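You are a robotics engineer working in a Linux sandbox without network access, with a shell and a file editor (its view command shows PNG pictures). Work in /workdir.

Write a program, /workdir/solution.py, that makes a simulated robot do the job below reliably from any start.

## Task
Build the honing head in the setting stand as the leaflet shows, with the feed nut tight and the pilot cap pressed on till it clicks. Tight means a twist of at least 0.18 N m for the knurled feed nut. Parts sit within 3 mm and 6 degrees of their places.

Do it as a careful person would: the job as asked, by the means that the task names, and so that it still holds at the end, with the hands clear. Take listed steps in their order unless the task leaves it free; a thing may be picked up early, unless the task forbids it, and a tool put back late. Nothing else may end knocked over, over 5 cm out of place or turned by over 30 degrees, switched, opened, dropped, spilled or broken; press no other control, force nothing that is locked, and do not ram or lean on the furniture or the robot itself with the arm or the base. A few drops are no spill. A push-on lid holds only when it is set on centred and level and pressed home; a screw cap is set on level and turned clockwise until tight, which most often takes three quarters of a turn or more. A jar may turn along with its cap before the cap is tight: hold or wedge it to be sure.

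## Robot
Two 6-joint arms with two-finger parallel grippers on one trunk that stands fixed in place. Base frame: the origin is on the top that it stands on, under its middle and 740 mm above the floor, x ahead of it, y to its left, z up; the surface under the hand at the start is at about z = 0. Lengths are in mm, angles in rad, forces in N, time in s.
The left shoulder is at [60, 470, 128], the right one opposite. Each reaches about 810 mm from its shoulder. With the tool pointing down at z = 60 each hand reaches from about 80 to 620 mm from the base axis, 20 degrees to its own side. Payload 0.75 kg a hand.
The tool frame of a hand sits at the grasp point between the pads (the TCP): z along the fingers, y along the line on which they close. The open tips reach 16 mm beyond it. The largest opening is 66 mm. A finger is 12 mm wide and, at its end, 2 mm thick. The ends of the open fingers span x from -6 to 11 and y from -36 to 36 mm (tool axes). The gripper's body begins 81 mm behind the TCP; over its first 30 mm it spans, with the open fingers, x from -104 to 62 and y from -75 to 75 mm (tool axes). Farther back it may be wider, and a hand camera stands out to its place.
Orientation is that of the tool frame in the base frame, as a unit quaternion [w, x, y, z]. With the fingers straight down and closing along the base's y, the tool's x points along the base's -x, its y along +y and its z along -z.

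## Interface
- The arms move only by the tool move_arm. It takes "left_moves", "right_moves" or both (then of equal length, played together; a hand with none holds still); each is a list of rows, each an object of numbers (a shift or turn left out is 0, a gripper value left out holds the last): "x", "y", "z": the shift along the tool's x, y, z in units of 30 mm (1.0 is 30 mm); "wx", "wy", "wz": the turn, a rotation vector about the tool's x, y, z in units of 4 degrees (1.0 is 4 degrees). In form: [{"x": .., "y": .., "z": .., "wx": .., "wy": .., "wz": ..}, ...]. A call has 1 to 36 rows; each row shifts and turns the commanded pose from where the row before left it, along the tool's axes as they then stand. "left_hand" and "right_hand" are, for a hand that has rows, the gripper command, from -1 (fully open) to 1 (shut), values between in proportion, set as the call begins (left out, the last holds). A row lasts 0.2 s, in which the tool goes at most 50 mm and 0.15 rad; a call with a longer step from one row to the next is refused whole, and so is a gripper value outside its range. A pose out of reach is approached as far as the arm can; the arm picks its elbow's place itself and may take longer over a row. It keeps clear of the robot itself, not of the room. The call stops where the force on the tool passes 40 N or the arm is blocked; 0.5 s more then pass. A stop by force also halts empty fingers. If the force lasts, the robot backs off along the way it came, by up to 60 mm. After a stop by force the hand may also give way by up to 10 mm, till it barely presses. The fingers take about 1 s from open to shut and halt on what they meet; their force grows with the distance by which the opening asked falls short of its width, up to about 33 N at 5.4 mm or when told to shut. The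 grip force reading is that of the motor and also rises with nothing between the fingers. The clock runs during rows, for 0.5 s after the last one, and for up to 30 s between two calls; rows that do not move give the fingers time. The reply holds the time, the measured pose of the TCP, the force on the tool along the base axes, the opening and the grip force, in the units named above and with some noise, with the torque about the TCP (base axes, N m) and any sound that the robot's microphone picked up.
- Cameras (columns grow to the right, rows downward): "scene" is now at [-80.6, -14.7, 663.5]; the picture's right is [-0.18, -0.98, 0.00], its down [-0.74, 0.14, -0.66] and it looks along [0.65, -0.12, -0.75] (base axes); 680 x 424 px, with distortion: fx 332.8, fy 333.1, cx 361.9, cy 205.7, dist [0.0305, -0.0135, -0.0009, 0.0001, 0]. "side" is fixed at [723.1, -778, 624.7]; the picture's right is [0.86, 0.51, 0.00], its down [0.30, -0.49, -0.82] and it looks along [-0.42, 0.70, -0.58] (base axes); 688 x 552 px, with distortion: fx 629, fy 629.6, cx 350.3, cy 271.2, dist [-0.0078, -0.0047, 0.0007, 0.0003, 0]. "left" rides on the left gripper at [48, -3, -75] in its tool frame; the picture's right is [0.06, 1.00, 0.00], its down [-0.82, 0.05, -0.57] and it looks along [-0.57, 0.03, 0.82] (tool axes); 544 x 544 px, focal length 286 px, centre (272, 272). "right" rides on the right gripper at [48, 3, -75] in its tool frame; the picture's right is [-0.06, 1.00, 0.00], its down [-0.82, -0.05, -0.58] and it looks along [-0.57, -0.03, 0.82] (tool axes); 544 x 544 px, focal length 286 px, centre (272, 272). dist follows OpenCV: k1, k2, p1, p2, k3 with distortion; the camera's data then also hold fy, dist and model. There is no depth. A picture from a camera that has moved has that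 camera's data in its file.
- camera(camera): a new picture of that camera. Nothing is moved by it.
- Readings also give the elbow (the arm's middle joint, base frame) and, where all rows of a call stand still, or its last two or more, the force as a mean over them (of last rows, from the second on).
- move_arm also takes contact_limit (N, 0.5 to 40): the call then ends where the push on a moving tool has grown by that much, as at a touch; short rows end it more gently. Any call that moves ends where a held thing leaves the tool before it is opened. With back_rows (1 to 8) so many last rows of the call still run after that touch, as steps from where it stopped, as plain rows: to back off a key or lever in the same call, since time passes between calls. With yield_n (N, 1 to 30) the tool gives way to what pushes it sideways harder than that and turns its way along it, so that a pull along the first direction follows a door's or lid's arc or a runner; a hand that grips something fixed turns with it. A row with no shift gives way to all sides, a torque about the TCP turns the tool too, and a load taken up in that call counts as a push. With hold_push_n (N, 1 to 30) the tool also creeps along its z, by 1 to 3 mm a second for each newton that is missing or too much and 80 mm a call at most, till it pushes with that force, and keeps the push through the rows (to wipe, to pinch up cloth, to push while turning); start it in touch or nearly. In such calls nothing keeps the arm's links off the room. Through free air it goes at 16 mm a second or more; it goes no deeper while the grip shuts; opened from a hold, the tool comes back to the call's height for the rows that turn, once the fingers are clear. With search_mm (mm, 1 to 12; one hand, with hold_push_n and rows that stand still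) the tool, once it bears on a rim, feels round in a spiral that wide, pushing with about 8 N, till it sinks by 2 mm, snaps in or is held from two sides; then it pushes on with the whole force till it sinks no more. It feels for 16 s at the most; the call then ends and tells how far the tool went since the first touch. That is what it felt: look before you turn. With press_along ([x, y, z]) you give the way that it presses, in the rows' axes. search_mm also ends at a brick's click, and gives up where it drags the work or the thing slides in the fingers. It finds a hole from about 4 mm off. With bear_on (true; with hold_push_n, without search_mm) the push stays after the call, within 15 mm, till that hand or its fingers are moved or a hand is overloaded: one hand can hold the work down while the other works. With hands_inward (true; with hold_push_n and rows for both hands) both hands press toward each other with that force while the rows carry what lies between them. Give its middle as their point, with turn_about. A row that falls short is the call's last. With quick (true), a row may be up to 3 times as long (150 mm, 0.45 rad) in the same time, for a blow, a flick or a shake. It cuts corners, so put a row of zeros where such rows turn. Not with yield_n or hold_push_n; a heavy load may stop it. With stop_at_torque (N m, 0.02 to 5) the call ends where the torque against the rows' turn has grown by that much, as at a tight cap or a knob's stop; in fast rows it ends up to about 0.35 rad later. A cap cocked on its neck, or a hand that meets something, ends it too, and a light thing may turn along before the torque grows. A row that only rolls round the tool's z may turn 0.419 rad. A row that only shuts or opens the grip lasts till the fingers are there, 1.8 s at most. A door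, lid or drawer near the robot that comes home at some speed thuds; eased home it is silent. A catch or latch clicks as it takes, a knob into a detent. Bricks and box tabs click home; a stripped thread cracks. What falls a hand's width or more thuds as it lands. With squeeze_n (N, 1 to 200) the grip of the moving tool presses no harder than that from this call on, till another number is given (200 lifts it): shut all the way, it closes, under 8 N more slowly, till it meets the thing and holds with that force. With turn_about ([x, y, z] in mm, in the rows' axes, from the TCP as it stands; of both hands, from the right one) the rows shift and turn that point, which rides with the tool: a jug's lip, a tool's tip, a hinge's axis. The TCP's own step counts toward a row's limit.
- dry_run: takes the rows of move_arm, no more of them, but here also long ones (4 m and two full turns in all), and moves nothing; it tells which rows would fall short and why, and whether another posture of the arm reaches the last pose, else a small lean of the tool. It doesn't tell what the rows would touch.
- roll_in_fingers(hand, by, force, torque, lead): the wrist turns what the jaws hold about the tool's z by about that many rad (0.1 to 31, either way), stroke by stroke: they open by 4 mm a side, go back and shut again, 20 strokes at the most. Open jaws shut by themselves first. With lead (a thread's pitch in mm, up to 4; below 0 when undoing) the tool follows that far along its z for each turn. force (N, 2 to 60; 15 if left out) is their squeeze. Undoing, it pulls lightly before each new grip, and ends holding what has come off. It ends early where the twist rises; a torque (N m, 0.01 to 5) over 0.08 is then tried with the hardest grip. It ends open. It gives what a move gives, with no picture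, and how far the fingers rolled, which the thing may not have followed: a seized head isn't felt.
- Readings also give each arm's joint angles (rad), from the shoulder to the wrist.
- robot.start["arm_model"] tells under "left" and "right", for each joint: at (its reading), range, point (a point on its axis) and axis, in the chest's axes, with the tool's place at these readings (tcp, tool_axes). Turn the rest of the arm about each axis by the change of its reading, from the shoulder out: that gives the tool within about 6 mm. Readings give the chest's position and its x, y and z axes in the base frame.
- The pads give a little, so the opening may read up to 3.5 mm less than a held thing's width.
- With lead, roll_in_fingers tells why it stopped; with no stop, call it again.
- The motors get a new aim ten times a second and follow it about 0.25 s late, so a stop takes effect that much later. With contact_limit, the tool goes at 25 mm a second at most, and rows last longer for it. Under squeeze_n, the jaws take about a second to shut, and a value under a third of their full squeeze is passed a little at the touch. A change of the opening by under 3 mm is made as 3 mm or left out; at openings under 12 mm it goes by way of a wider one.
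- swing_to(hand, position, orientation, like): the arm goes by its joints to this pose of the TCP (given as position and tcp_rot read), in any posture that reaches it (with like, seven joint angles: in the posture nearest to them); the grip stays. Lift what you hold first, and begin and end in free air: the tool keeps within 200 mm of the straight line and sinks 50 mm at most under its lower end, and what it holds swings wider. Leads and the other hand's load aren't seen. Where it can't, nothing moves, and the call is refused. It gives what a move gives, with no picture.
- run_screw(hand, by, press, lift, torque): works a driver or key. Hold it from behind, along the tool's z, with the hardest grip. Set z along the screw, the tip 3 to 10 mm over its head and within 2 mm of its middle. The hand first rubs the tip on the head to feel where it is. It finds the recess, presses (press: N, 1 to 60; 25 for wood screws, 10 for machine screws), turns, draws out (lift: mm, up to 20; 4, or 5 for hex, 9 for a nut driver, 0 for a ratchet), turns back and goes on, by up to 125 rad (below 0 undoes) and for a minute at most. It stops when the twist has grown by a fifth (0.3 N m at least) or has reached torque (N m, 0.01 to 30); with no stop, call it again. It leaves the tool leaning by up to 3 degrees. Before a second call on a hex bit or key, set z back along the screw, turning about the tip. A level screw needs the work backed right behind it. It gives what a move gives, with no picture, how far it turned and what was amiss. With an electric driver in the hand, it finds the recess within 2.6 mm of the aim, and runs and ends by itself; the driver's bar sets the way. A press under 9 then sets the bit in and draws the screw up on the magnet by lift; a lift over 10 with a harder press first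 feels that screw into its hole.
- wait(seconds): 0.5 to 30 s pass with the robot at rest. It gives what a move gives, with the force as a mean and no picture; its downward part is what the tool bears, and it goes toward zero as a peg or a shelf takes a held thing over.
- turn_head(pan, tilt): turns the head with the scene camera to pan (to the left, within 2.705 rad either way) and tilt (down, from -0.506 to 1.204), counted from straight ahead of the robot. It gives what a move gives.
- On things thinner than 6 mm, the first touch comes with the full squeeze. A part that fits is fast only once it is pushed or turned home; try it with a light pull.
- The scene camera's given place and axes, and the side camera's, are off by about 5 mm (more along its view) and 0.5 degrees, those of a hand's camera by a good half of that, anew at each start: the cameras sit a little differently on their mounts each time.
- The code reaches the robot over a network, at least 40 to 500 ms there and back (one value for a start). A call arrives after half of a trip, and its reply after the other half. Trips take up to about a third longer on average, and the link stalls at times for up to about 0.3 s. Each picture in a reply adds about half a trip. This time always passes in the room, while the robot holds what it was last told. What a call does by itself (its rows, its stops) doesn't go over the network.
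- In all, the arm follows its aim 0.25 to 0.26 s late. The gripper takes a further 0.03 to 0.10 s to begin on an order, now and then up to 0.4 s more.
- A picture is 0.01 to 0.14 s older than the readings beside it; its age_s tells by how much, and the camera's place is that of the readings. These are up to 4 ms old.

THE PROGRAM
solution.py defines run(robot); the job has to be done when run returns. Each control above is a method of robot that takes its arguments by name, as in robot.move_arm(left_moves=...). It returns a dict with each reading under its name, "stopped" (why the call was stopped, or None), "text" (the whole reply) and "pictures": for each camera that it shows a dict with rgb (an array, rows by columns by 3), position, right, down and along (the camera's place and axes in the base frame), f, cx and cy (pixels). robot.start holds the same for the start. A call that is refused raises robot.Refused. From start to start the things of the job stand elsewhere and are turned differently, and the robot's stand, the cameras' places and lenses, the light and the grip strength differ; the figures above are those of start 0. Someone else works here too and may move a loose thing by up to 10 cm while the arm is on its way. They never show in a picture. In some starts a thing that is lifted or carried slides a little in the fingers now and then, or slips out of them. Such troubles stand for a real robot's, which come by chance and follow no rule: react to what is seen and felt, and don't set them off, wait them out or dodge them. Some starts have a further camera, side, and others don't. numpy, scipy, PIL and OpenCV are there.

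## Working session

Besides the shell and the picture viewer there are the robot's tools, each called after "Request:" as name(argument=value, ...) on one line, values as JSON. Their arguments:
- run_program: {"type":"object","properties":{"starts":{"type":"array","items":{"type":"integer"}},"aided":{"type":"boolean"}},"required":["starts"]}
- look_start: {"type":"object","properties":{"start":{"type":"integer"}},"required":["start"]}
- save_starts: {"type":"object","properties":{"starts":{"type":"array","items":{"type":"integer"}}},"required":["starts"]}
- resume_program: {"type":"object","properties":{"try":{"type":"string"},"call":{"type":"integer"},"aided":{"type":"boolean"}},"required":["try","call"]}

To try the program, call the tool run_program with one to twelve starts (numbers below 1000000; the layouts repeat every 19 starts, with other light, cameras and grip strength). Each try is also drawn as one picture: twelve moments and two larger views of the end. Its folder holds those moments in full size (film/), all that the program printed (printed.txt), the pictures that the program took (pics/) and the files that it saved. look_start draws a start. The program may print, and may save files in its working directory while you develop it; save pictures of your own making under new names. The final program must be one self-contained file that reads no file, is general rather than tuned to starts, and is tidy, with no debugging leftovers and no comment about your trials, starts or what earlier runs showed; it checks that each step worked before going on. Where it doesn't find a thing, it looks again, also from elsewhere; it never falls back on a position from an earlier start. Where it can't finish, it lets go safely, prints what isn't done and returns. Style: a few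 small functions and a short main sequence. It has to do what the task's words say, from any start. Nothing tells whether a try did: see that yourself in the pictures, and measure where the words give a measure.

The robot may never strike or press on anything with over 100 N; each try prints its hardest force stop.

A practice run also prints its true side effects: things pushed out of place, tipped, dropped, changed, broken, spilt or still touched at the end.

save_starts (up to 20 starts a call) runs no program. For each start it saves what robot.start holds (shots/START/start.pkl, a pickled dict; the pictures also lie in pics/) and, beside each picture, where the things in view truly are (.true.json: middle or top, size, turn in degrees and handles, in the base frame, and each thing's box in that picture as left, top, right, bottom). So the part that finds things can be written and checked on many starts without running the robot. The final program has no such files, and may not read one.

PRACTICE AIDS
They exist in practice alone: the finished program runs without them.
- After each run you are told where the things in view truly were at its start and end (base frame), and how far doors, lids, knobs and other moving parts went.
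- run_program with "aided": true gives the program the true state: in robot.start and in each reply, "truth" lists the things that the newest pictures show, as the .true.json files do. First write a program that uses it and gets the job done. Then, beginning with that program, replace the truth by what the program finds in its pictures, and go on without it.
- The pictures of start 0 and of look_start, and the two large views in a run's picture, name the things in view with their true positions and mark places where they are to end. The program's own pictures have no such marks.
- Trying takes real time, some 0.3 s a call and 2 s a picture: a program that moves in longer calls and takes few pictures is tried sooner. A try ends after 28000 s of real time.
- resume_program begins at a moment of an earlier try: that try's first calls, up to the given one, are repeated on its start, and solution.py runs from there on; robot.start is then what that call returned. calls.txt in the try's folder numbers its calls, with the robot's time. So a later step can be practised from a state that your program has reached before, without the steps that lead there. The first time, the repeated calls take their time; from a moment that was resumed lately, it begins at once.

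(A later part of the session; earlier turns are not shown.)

Request:
run_program(starts=[300,301,302,303,304,305,306,307,308,309,310,311])

```text
start 300: the program ran to its end; ended at 784 s after 601 calls; force stops 0; side effects: none; picture: runs/045_start300/film.png
truly, at the start (base frame, mm): head body middle [245.0, -125.0, 78.0], turned 54.0 degrees; honing stone middle [190.0, 265.0, 37.0], turned -180.0 degrees; honing stone middle [190.0, 215.0, 37.0], turned -180.0 degrees; honing stone middle [190.0, 165.0, 37.0], turned -180.0 degrees; honing stone middle [190.0, 115.0, 37.0], turned -180.0 degrees; expander cone middle [152.0, -78.0, 25.0], turned -40.0 degrees; retaining cup middle [525.0, -250.0, 8.0], turned 140.0 degrees; feed spring middle [178.0, -363.0, 9.0], turned 124.0 degrees; thrust washer middle [296.0, -328.0, 9.0], turned -89.0 degrees; knurled feed nut middle [427.0, -192.0, 7.0], turned -93.0 degrees; pilot cap middle [306.0, -149.0, 9.0], turned 71.0 degrees; leaflet middle [457.0, 78.0, 133.0], turned -83.0 degrees
truly, at the end (base frame, mm): head body middle [220.0, -50.0, 94.0], turned 87.0 degrees; honing stone middle [219.0, -68.0, 79.0], turned -93.0 degrees; honing stone middle [237.0, -51.0, 79.0], turned -3.0 degrees; honing stone middle [221.0, -32.0, 79.0], turned 87.0 degrees; honing stone middle [202.0, -49.0, 79.0], turned 178.0 degrees; expander cone middle [220.0, -50.0, 95.0], turned -136.0 degrees; retaining cup middle [220.0, -51.0, 108.0], turned 132.0 degrees; feed spring middle [219.0, -50.0, 129.0], turned 28.0 degrees; thrust washer middle [219.0, -50.0, 141.0], turned -77.0 degrees; knurled feed nut middle [220.0, -50.0, 151.0], turned -70.0 degrees; pilot cap middle [220.0, -50.0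, 172.0], turned 86.0 degrees
setting in the cup: stopped in row 5 (right hand): the held thing left the tool; the commanded pose is now the measured one
done

start 301: the program ran to its end; ended at 796 s after 500 calls; force stops 0; side effects: none; picture: runs/045_start301/film.png
truly, at the start (base frame, mm): head body middle [433.0, 20.0, 78.0], turned 67.0 degrees; honing stone middle [240.0, 265.0, 37.0], turned 180.0 degrees; honing stone middle [240.0, 215.0, 37.0], turned 180.0 degrees; honing stone middle [240.0, 165.0, 37.0], turned 180.0 degrees; honing stone middle [240.0, 115.0, 37.0], turned 180.0 degrees; expander cone middle [267.0, -346.0, 25.0], turned 142.0 degrees; retaining cup middle [243.0, -151.0, 8.0], turned 123.0 degrees; feed spring middle [178.0, -56.0, 9.0], turned 172.0 degrees; thrust washer middle [353.0, -334.0, 16.0], turned -94.0 degrees; knurled feed nut middle [207.0, -243.0, 7.0], turned 16.0 degrees; pilot cap middle [398.0, -227.0, 9.0], turned -76.0 degrees; leaflet middle [595.0, -31.0, 133.0], turned -93.0 degrees
truly, at the end (base frame, mm): head body middle [270.0, -50.0, 94.0], turned -3.0 degrees; honing stone middle [288.0, -51.0, 79.0], turned -3.0 degrees; honing stone middle [269.0, -68.0, 79.0], turned -93.0 degrees; honing stone middle [252.0, -49.0, 79.0], turned 178.0 degrees; honing stone middle [271.0, -32.0, 79.0], turned 87.0 degrees; expander cone middle [270.0, -50.0, 95.0], turned 168.0 degrees; retaining cup middle [270.0, -49.0, 108.0], turned 136.0 degrees; feed spring middle [269.0, -50.0, 129.0], turned 75.0 degrees; thrust washer middle [270.0, -50.0, 141.0], turned -115.0 degrees; knurled feed nut middle [270.0, -50.0, 151.0], turned 7.0 degrees; pilot cap middle [270.0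, -50.0, 172.0], turned -45.0 degrees
done

start 302: the program ran to its end; ended at 957 s after 724 calls; force stops 0; side effects: none; picture: runs/045_start302/film.png
truly, at the start (base frame, mm): head body middle [313.0, -173.0, 78.0], turned 67.0 degrees; honing stone middle [140.0, 215.0, 37.0], turned -180.0 degrees; honing stone middle [140.0, 165.0, 37.0], turned -180.0 degrees; honing stone middle [140.0, 115.0, 37.0], turned -180.0 degrees; honing stone middle [140.0, 65.0, 37.0], turned -180.0 degrees; expander cone middle [84.0, -5.0, 25.0], turned -100.0 degrees; retaining cup middle [154.0, -228.0, 8.0], turned 175.0 degrees; feed spring middle [197.0, -410.0, 9.0], turned -23.0 degrees; thrust washer middle [250.0, -400.0, 21.0], turned -90.0 degrees; knurled feed nut middle [37.0, -147.0, 7.0], turned 143.0 degrees; pilot cap middle [301.0, -358.0, 9.0], turned -7.0 degrees; leaflet middle [510.0, -129.0, 133.0], turned -92.0 degrees
truly, at the end (base frame, mm): head body middle [170.0, -100.0, 94.0], turned 87.0 degrees; honing stone middle [188.0, -101.0, 79.0], turned -3.0 degrees; honing stone middle [171.0, -83.0, 79.0], turned 87.0 degrees; honing stone middle [169.0, -117.0, 79.0], turned -93.0 degrees; honing stone middle [153.0, -99.0, 79.0], turned 177.0 degrees; expander cone middle [170.0, -100.0, 95.0], turned -28.0 degrees; retaining cup middle [170.0, -100.0, 108.0], turned 172.0 degrees; feed spring middle [170.0, -99.0, 129.0], turned 18.0 degrees; thrust washer middle [170.0, -100.0, 141.0], turned -48.0 degrees; knurled feed nut middle [170.0, -100.0, 151.0], turned 140.0 degrees; pilot cap middle [170.0, -100.0, 172.0], turned 40.0 degrees; leaflet middle [510.0, -129.0, 133.0], turned -92.0 degrees
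done

start 303: the program ran to its end; ended at 833 s after 525 calls; force stops 0; side effects: none; picture: runs/045_start303/film.png
truly, at the start (base frame, mm): head body middle [285.0, -12.0, 78.0], turned -89.0 degrees; honing stone middle [190.0, 265.0, 37.0], turned 180.0 degrees; honing stone middle [190.0, 215.0, 37.0], turned 180.0 degrees; honing stone middle [190.0, 165.0, 37.0], turned 180.0 degrees; honing stone middle [190.0, 115.0, 37.0], turned 180.0 degrees; expander cone middle [260.0, 46.0, 25.0], turned -66.0 degrees; retaining cup middle [66.0, -165.0, 8.0], turned -43.0 degrees; feed spring middle [325.0, -137.0, 9.0], turned 24.0 degrees; thrust washer middle [300.0, -350.0, 21.0], turned -90.0 degrees; knurled feed nut middle [348.0, -52.0, 7.0], turned 9.0 degrees; pilot cap middle [220.0, -285.0, 9.0], turned -96.0 degrees; leaflet middle [540.0, -47.0, 133.0], turned -92.0 degrees
truly, at the end (base frame, mm): head body middle [220.0, -50.0, 94.0], turned -93.0 degrees; honing stone middle [220.0, -68.0, 79.0], turned -93.0 degrees; honing stone middle [237.0, -50.0, 79.0], turned -3.0 degrees; honing stone middle [221.0, -32.0, 79.0], turned 88.0 degrees; honing stone middle [203.0, -49.0, 79.0], turned 177.0 degrees; expander cone middle [220.0, -50.0, 95.0], turned -71.0 degrees; retaining cup middle [220.0, -51.0, 108.0], turned -72.0 degrees; feed spring middle [220.0, -51.0, 129.0], turned 40.0 degrees; thrust washer middle [220.0, -51.0, 141.0], turned -43.0 degrees; knurled feed nut middle [220.0, -50.0, 151.0], turned 3.0 degrees; pilot cap middle [220.0, -50.0, 172.0], turned -67.0 degrees
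done

start 304: the program ran to its end; ended at 850 s after 554 calls; force stops 0; side effects: none; picture: runs/045_start304/film.png
truly, at the start (base frame, mm): head body middle [505.0, 241.0, 78.0], turned 127.0 degrees; honing stone middle [340.0, 215.0, 37.0], turned -180.0 degrees; honing stone middle [340.0, 165.0, 37.0], turned -180.0 degrees; honing stone middle [340.0, 115.0, 37.0], turned -180.0 degrees; honing stone middle [340.0, 65.0, 37.0], turned -180.0 degrees; expander cone middle [523.0, -49.0, 25.0], turned -18.0 degrees; retaining cup middle [201.0, -192.0, 8.0], turned 164.0 degrees; feed spring middle [207.0, -298.0, 9.0], turned 45.0 degrees; thrust washer middle [450.0, -400.0, 21.0], turned -90.0 degrees; knurled feed nut middle [275.0, -502.0, 7.0], turned 81.0 degrees; pilot cap middle [533.0, -90.0, 9.0], turned 147.0 degrees
truly, at the end (base frame, mm): head body middle [370.0, -100.0, 94.0], turned 87.0 degrees; honing stone middle [369.0, -118.0, 79.0], turned -93.0 degrees; honing stone middle [388.0, -101.0, 79.0], turned -3.0 degrees; honing stone middle [371.0, -82.0, 79.0], turned 87.0 degrees; honing stone middle [353.0, -99.0, 79.0], turned 177.0 degrees; expander cone middle [370.0, -100.0, 95.0], turned -19.0 degrees; retaining cup middle [370.0, -100.0, 108.0], turned 146.0 degrees; feed spring middle [370.0, -101.0, 129.0], turned 57.0 degrees; thrust washer middle [370.0, -100.0, 141.0], turned -47.0 degrees; knurled feed nut middle [370.0, -100.0, 151.0], turned 105.0 degrees; pilot cap middle [370.0, -100.0, 172.0], turned 142.0 degrees
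done

start 305: the program ran to its end; ended at 824 s after 550 calls; force stops 0; side effects: none; picture: runs/045_start305/film.png
truly, at the start (base frame, mm): head body middle [193.0, 107.0, 78.0], turned 30.0 degrees; honing stone middle [240.0, 215.0, 37.0], turned 180.0 degrees; honing stone middle [240.0, 165.0, 37.0], turned 180.0 degrees; honing stone middle [240.0, 115.0, 37.0], turned 180.0 degrees; honing stone middle [240.0, 65.0, 37.0], turned 180.0 degrees; expander cone middle [235.0, -248.0, 25.0], turned 168.0 degrees; retaining cup middle [203.0, -517.0, 8.0], turned -85.0 degrees; feed spring middle [443.0, -166.0, 9.0], turned -167.0 degrees; thrust washer middle [350.0, -400.0, 21.0], turned -90.0 degrees; knurled feed nut middle [380.0, -31.0, 7.0], turned 164.0 degrees; pilot cap middle [308.0, -214.0, 9.0], turned -18.0 degrees; leaflet middle [584.0, -62.0, 133.0], turned -88.0 degrees
truly, at the end (base frame, mm): head body middle [270.0, -100.0, 94.0], turned -3.0 degrees; honing stone middle [288.0, -101.0, 79.0], turned -3.0 degrees; honing stone middle [269.0, -117.0, 79.0], turned -93.0 degrees; honing stone middle [271.0, -82.0, 79.0], turned 87.0 degrees; honing stone middle [252.0, -99.0, 79.0], turned 177.0 degrees; expander cone middle [270.0, -100.0, 95.0], turned 164.0 degrees; retaining cup middle [270.0, -101.0, 108.0], turned -27.0 degrees; feed spring middle [270.0, -101.0, 129.0], turned -142.0 degrees; thrust washer middle [270.0, -100.0, 141.0], turned -46.0 degrees; knurled feed nut middle [270.0, -100.0, 151.0], turned 137.0 degrees; pilot cap middle [270.0, -100.0, 172.0], turned -4.0 degrees
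done

start 306: the program ran to its end; ended at 886 s after 856 calls; force stops 0; side effects: none; picture: runs/045_start306/film.png
truly, at the start (base frame, mm): head body middle [126.0, 300.0, 78.0], turned -11.0 degrees; honing stone middle [190.0, 265.0, 37.0], turned -180.0 degrees; honing stone middle [190.0, 215.0, 37.0], turned -180.0 degrees; honing stone middle [190.0, 165.0, 37.0], turned -180.0 degrees; honing stone middle [190.0, 115.0, 37.0], turned -180.0 degrees; expander cone middle [78.0, -70.0, 25.0], turned -31.0 degrees; retaining cup middle [188.0, -344.0, 8.0], turned -163.0 degrees; feed spring middle [225.0, -166.0, 9.0], turned 53.0 degrees; thrust washer middle [300.0, -350.0, 21.0], turned -90.0 degrees; knurled feed nut middle [357.0, -281.0, 7.0], turned -20.0 degrees; pilot cap middle [4.0, -237.0, 9.0], turned 8.0 degrees; leaflet middle [528.0, -55.0, 133.0], turned -85.0 degrees
truly, at the end (base frame, mm): head body middle [220.0, -50.0, 94.0], turned -93.0 degrees; honing stone middle [219.0, -68.0, 79.0], turned -94.0 degrees; honing stone middle [238.0, -51.0, 79.0], turned -3.0 degrees; honing stone middle [221.0, -33.0, 79.0], turned 87.0 degrees; honing stone middle [202.0, -49.0, 79.0], turned 177.0 degrees; expander cone middle [220.0, -50.0, 95.0], turned -64.0 degrees; retaining cup middle [220.0, -50.0, 108.0], turned -166.0 degrees; feed spring middle [219.0, -50.0, 129.0], turned 49.0 degrees; thrust washer middle [219.0, -50.0, 141.0], turned -64.0 degrees; knurled feed nut middle [220.0, -50.0, 151.0], turned -32.0 degrees; pilot cap middle [220.0, -50.0, 172.0], turned -37.0 degrees
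done

start 307: the program ran to its end; ended at 873 s after 543 calls; force stops 0; side effects: none; picture: runs/045_start307/film.png
truly, at the start (base frame, mm): head body middle [315.0, 79.0, 78.0], turned -14.0 degrees; honing stone middle [240.0, 165.0, 37.0], turned 180.0 degrees; honing stone middle [240.0, 115.0, 37.0], turned 180.0 degrees; honing stone middle [240.0, 65.0, 37.0], turned 180.0 degrees; honing stone middle [240.0, 15.0, 37.0], turned 180.0 degrees; expander cone middle [198.0, -90.0, 25.0], turned 9.0 degrees; retaining cup middle [309.0, -52.0, 8.0], turned 174.0 degrees; feed spring middle [185.0, -411.0, 9.0], turned 163.0 degrees; thrust washer middle [350.0, -450.0, 21.0], turned -90.0 degrees; knurled feed nut middle [192.0, -148.0, 7.0], turned 176.0 degrees; pilot cap middle [285.0, -461.0, 9.0], turned 17.0 degrees; leaflet middle [554.0, -249.0, 133.0], turned -91.0 degrees
truly, at the end (base frame, mm): head body middle [270.0, -150.0, 94.0], turned -3.0 degrees; honing stone middle [269.0, -168.0, 79.0], turned -93.0 degrees; honing stone middle [271.0, -132.0, 79.0], turned 87.0 degrees; honing stone middle [252.0, -149.0, 79.0], turned 176.0 degrees; honing stone middle [288.0, -151.0, 79.0], turned -3.0 degrees; expander cone middle [270.0, -150.0, 95.0], turned -9.0 degrees; retaining cup middle [270.0, -149.0, 108.0], turned 155.0 degrees; feed spring middle [270.0, -151.0, 129.0], turned -170.0 degrees; thrust washer middle [270.0, -150.0, 141.0], turned -49.0 degrees; knurled feed nut middle [270.0, -150.0, 151.0], turned 63.0 degrees; pilot cap middle [270.0, -150.0, 172.0], turned 74.0 degrees; leaflet middle [554.0, -249.0, 133.0], turned -91.0 degrees
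done

start 308: the program ran to its end; ended at 965 s after 755 calls; force stops 0; side effects: none; picture: runs/045_start308/film.png
truly, at the start (base frame, mm): head body middle [96.0, -14.0, 78.0], turned -129.0 degrees; honing stone middle [190.0, 265.0, 37.0], turned 180.0 degrees; honing stone middle [190.0, 215.0, 37.0], turned 180.0 degrees; honing stone middle [190.0, 165.0, 37.0], turned 180.0 degrees; honing stone middle [190.0, 115.0, 37.0], turned 180.0 degrees; expander cone middle [49.0, -351.0, 25.0], turned -1.0 degrees; retaining cup middle [292.0, 27.0, 8.0], turned -114.0 degrees; feed spring middle [161.0, -79.0, 9.0], turned 65.0 degrees; thrust washer middle [300.0, -350.0, 21.0], turned -90.0 degrees; knurled feed nut middle [233.0, -373.0, 7.0], turned 135.0 degrees; pilot cap middle [154.0, -150.0, 9.0], turned 46.0 degrees; leaflet middle [483.0, -57.0, 133.0], turned -87.0 degrees
truly, at the end (base frame, mm): head body middle [220.0, -50.0, 94.0], turned -3.0 degrees; honing stone middle [219.0, -67.0, 79.0], turned -93.0 degrees; honing stone middle [238.0, -51.0, 79.0], turned -5.0 degrees; honing stone middle [221.0, -33.0, 79.0], turned 87.0 degrees; honing stone middle [203.0, -50.0, 79.0], turned 177.0 degrees; expander cone middle [220.0, -50.0, 95.0], turned -125.0 degrees; retaining cup middle [221.0, -51.0, 108.0], turned -147.0 degrees; feed spring middle [220.0, -50.0, 129.0], turned -14.0 degrees; thrust washer middle [220.0, -50.0, 141.0], turned -49.0 degrees; knurled feed nut middle [220.0, -50.0, 151.0], turned 156.0 degrees; pilot cap middle [220.0, -50.0, 172.0], turned 31.0 degrees
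setting in the cone: the right arm did not get where it was sent
done

start 309: the program ran to its end; ended at 848 s after 537 calls; force stops 0; side effects: none; picture: runs/045_start309/film.png
truly, at the start (base frame, mm): head body middle [307.0, -78.0, 78.0], turned -124.0 degrees; honing stone middle [190.0, 265.0, 37.0], turned -180.0 degrees; honing stone middle [190.0, 215.0, 37.0], turned -180.0 degrees; honing stone middle [190.0, 165.0, 37.0], turned -180.0 degrees; honing stone middle [190.0, 115.0, 37.0], turned -180.0 degrees; expander cone middle [366.0, -74.0, 25.0], turned 166.0 degrees; retaining cup middle [101.0, -150.0, 8.0], turned 19.0 degrees; feed spring middle [364.0, -35.0, 9.0], turned 174.0 degrees; thrust washer middle [301.0, -290.0, 16.0], turned -90.0 degrees; knurled feed nut middle [41.0, -217.0, 7.0], turned -67.0 degrees; pilot cap middle [372.0, -196.0, 9.0], turned -164.0 degrees; leaflet middle [539.0, -82.0, 133.0], turned -95.0 degrees
truly, at the end (base frame, mm): head body middle [220.0, -50.0, 94.0], turned -92.0 degrees; honing stone middle [220.0, -67.0, 79.0], turned -92.0 degrees; honing stone middle [238.0, -50.0, 79.0], turned -2.0 degrees; honing stone middle [221.0, -32.0, 79.0], turned 88.0 degrees; honing stone middle [203.0, -49.0, 79.0], turned 178.0 degrees; expander cone middle [220.0, -50.0, 95.0], turned 179.0 degrees; retaining cup middle [221.0, -50.0, 108.0], turned -14.0 degrees; feed spring middle [220.0, -50.0, 129.0], turned -173.0 degrees; thrust washer middle [220.0, -50.0, 141.0], turned -22.0 degrees; knurled feed nut middle [220.0, -50.0, 151.0], turned -118.0 degrees; pilot cap middle [220.0, -50.0, 172.0], turned -149.0 degrees
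done

start 310: the program ran to its end; ended at 863 s after 507 calls; force stops 0; side effects: none; picture: runs/045_start310/film.png
truly, at the start (base frame, mm): head body middle [200.0, 167.0, 78.0], turned 166.0 degrees; honing stone middle [290.0, 215.0, 37.0], turned 180.0 degrees; honing stone middle [290.0, 165.0, 37.0], turned 180.0 degrees; honing stone middle [290.0, 115.0, 37.0], turned 180.0 degrees; honing stone middle [290.0, 65.0, 37.0], turned 180.0 degrees; expander cone middle [361.0, -22.0, 25.0], turned 8.0 degrees; retaining cup middle [325.0, -194.0, 8.0], turned 35.0 degrees; feed spring middle [469.0, -240.0, 9.0], turned -51.0 degrees; thrust washer middle [400.0, -400.0, 21.0], turned -90.0 degrees; knurled feed nut middle [256.0, -269.0, 7.0], turned -27.0 degrees; pilot cap middle [349.0, -487.0, 9.0], turned 98.0 degrees; leaflet middle [639.0, 19.0, 133.0], turned -96.0 degrees
truly, at the end (base frame, mm): head body middle [320.0, -100.0, 94.0], turned 177.0 degrees; honing stone middle [319.0, -118.0, 79.0], turned -93.0 degrees; honing stone middle [321.0, -83.0, 79.0], turned 87.0 degrees; honing stone middle [302.0, -100.0, 79.0], turned 177.0 degrees; honing stone middle [337.0, -101.0, 79.0], turned -3.0 degrees; expander cone middle [320.0, -100.0, 95.0], turned 4.0 degrees; retaining cup middle [320.0, -101.0, 108.0], turned -56.0 degrees; feed spring middle [320.0, -100.0, 129.0], turned -39.0 degrees; thrust washer middle [320.0, -100.0, 141.0], turned -61.0 degrees; knurled feed nut middle [320.0, -100.0, 151.0], turned -37.0 degrees; pilot cap middle [320.0, -100.0, 173.0], turned 160.0 degrees
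done

start 311: the program ran to its end; ended at 873 s after 587 calls; force stops 0; side effects: none; picture: runs/045_start311/film.png
truly, at the start (base frame, mm): head body middle [242.0, 136.0, 78.0], turned -26.0 degrees; honing stone middle [340.0, 215.0, 37.0], turned 180.0 degrees; honing stone middle [340.0, 165.0, 37.0], turned 180.0 degrees; honing stone middle [340.0, 115.0, 37.0], turned 180.0 degrees; honing stone middle [340.0, 65.0, 37.0], turned 180.0 degrees; expander cone middle [303.0, -224.0, 25.0], turned 0.0 degrees; retaining cup middle [168.0, -127.0, 8.0], turned 48.0 degrees; feed spring middle [383.0, -8.0, 9.0], turned -107.0 degrees; thrust washer middle [450.0, -400.0, 21.0], turned -90.0 degrees; knurled feed nut middle [165.0, -362.0, 7.0], turned 88.0 degrees; pilot cap middle [486.0, -133.0, 9.0], turned -171.0 degrees; leaflet middle [678.0, 21.0, 133.0], turned -92.0 degrees
truly, at the end (base frame, mm): head body middle [370.0, -100.0, 94.0], turned -3.0 degrees; honing stone middle [388.0, -101.0, 79.0], turned -4.0 degrees; honing stone middle [371.0, -82.0, 79.0], turned 87.0 degrees; honing stone middle [353.0, -99.0, 79.0], turned 177.0 degrees; expander cone middle [370.0, -100.0, 95.0], turned -3.0 degrees; retaining cup middle [370.0, -101.0, 108.0], turned -10.0 degrees; feed spring middle [370.0, -100.0, 129.0], turned -123.0 degrees; thrust washer middle [370.0, -100.0, 141.0], turned -63.0 degrees; knurled feed nut middle [370.0, -100.0, 151.0], turned 135.0 degrees; pilot cap middle [370.0, -100.0, 172.0], turned -160.0 degrees
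setting in the cup: it is not where it was seen
done
```

View /workdir/runs/045_start300/film.png

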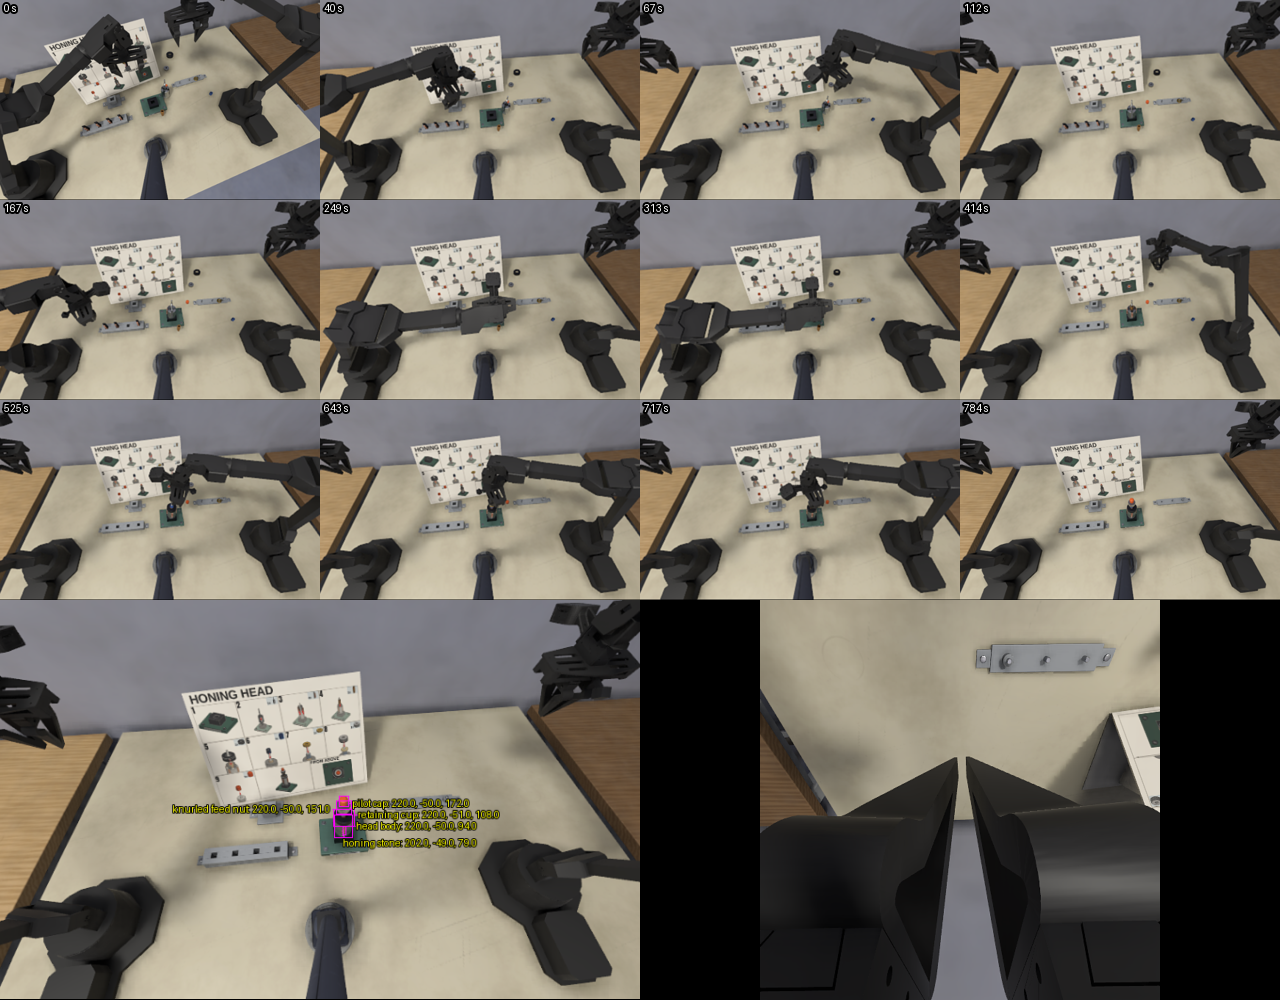

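View /workdir/runs/045_start308/film.png

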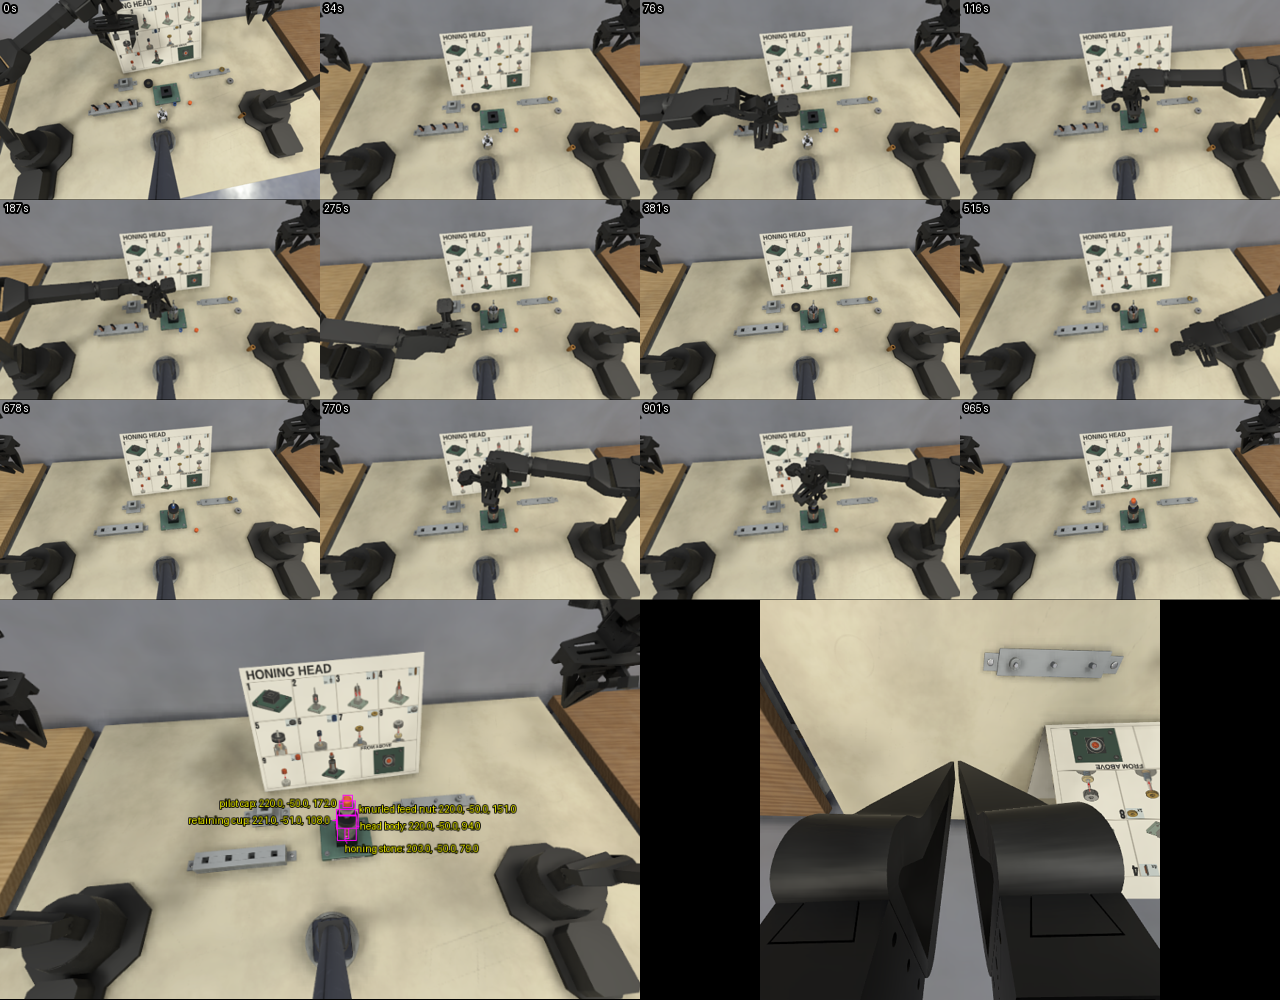

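```bash
cd /workdir/runs; ls 045_start300; head -c 1200 045_start300/calls.txt; echo; tail -n 25 045_start300/calls.txt | cut -c1-260
```

```text
calls.txt
film
film.png
pics
printed.txt
solution.py
1 1.0 s move_arm
2 2.9 s swing_to
3 3.0 s camera
4 4.2 s move_arm
5 5.8 s swing_to
6 5.9 s camera
7 7.3 s turn_head
8 7.3 s camera
9 16.5 s move_arm
10 16.6 s camera
11 18.9 s move_arm
12 19.0 s camera
13 21.4 s move_arm
14 21.5 s camera
15 26.4 s move_arm
16 26.4 s camera
17 32.9 s move_arm
18 36.5 s move_arm
19 36.5 s camera
20 40.0 s move_arm
21 40.0 s camera
22 43.1 s move_arm
23 43.2 s camera
24 47.0 s move_arm
25 47.1 s camera
26 49.7 s move_arm
27 50.8 s turn_head
28 50.8 s camera
29 56.8 s move_arm
30 56.9 s camera
31 60.4 s move_arm
32 60.5 s camera
33 66.5 s move_arm
34 69.7 s move_arm
35 69.8 s camera
36 71.5 s move_arm
37 72.4 s move_arm
38 73.2 s move_arm
39 74.1 s move_arm
40 75.8 s move_arm
41 76.8 s move_arm
42 77.9 s move_arm
43 78.0 s camera
44 82.0 s move_arm
45 82.0 s camera
46 84.9 s move_arm
47 84.9 s camera
48 87.5 s move_arm
49 88.3 s move_arm
50 89.0 s move_arm
51 89.8 s move_arm
52 90.8 s move_arm
53 91.7 s move_arm
54 92.5 s move_arm
55 93.8 s move_arm
56 95.2 s move_arm
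57 96.0 s move_arm
58 96.9 s move_arm
59 98.0 s move_arm
60 99.4 s move_arm
61 99.4 s camera
62 112.1 s move_arm
63 114.9 s move_arm
64 115.0 s camera
65 118.2 s move_arm
66 118.3 s camer
577 757.4 s camera
578 758.9 s move_arm
579 758.9 s camera
580 760.4 s move_arm
581 761.1 s move_arm
582 761.9 s move_arm
583 762.9 s move_arm
584 763.8 s move_arm
585 764.6 s move_arm
586 765.5 s move_arm
587 766.5 s move_arm
588 767.6 s move_arm
589 769.0 s move_arm
590 769.0 s camera
591 770.8 s move_arm
592 772.5 s move_arm
593 772.6 s camera
594 774.2 s move_arm
595 775.2 s move_arm
596 775.9 s move_arm
597 776.7 s move_arm
598 777.4 s move_arm
599 778.2 s move_arm
600 780.0 s move_arm
601 783.7 s move_arm
```

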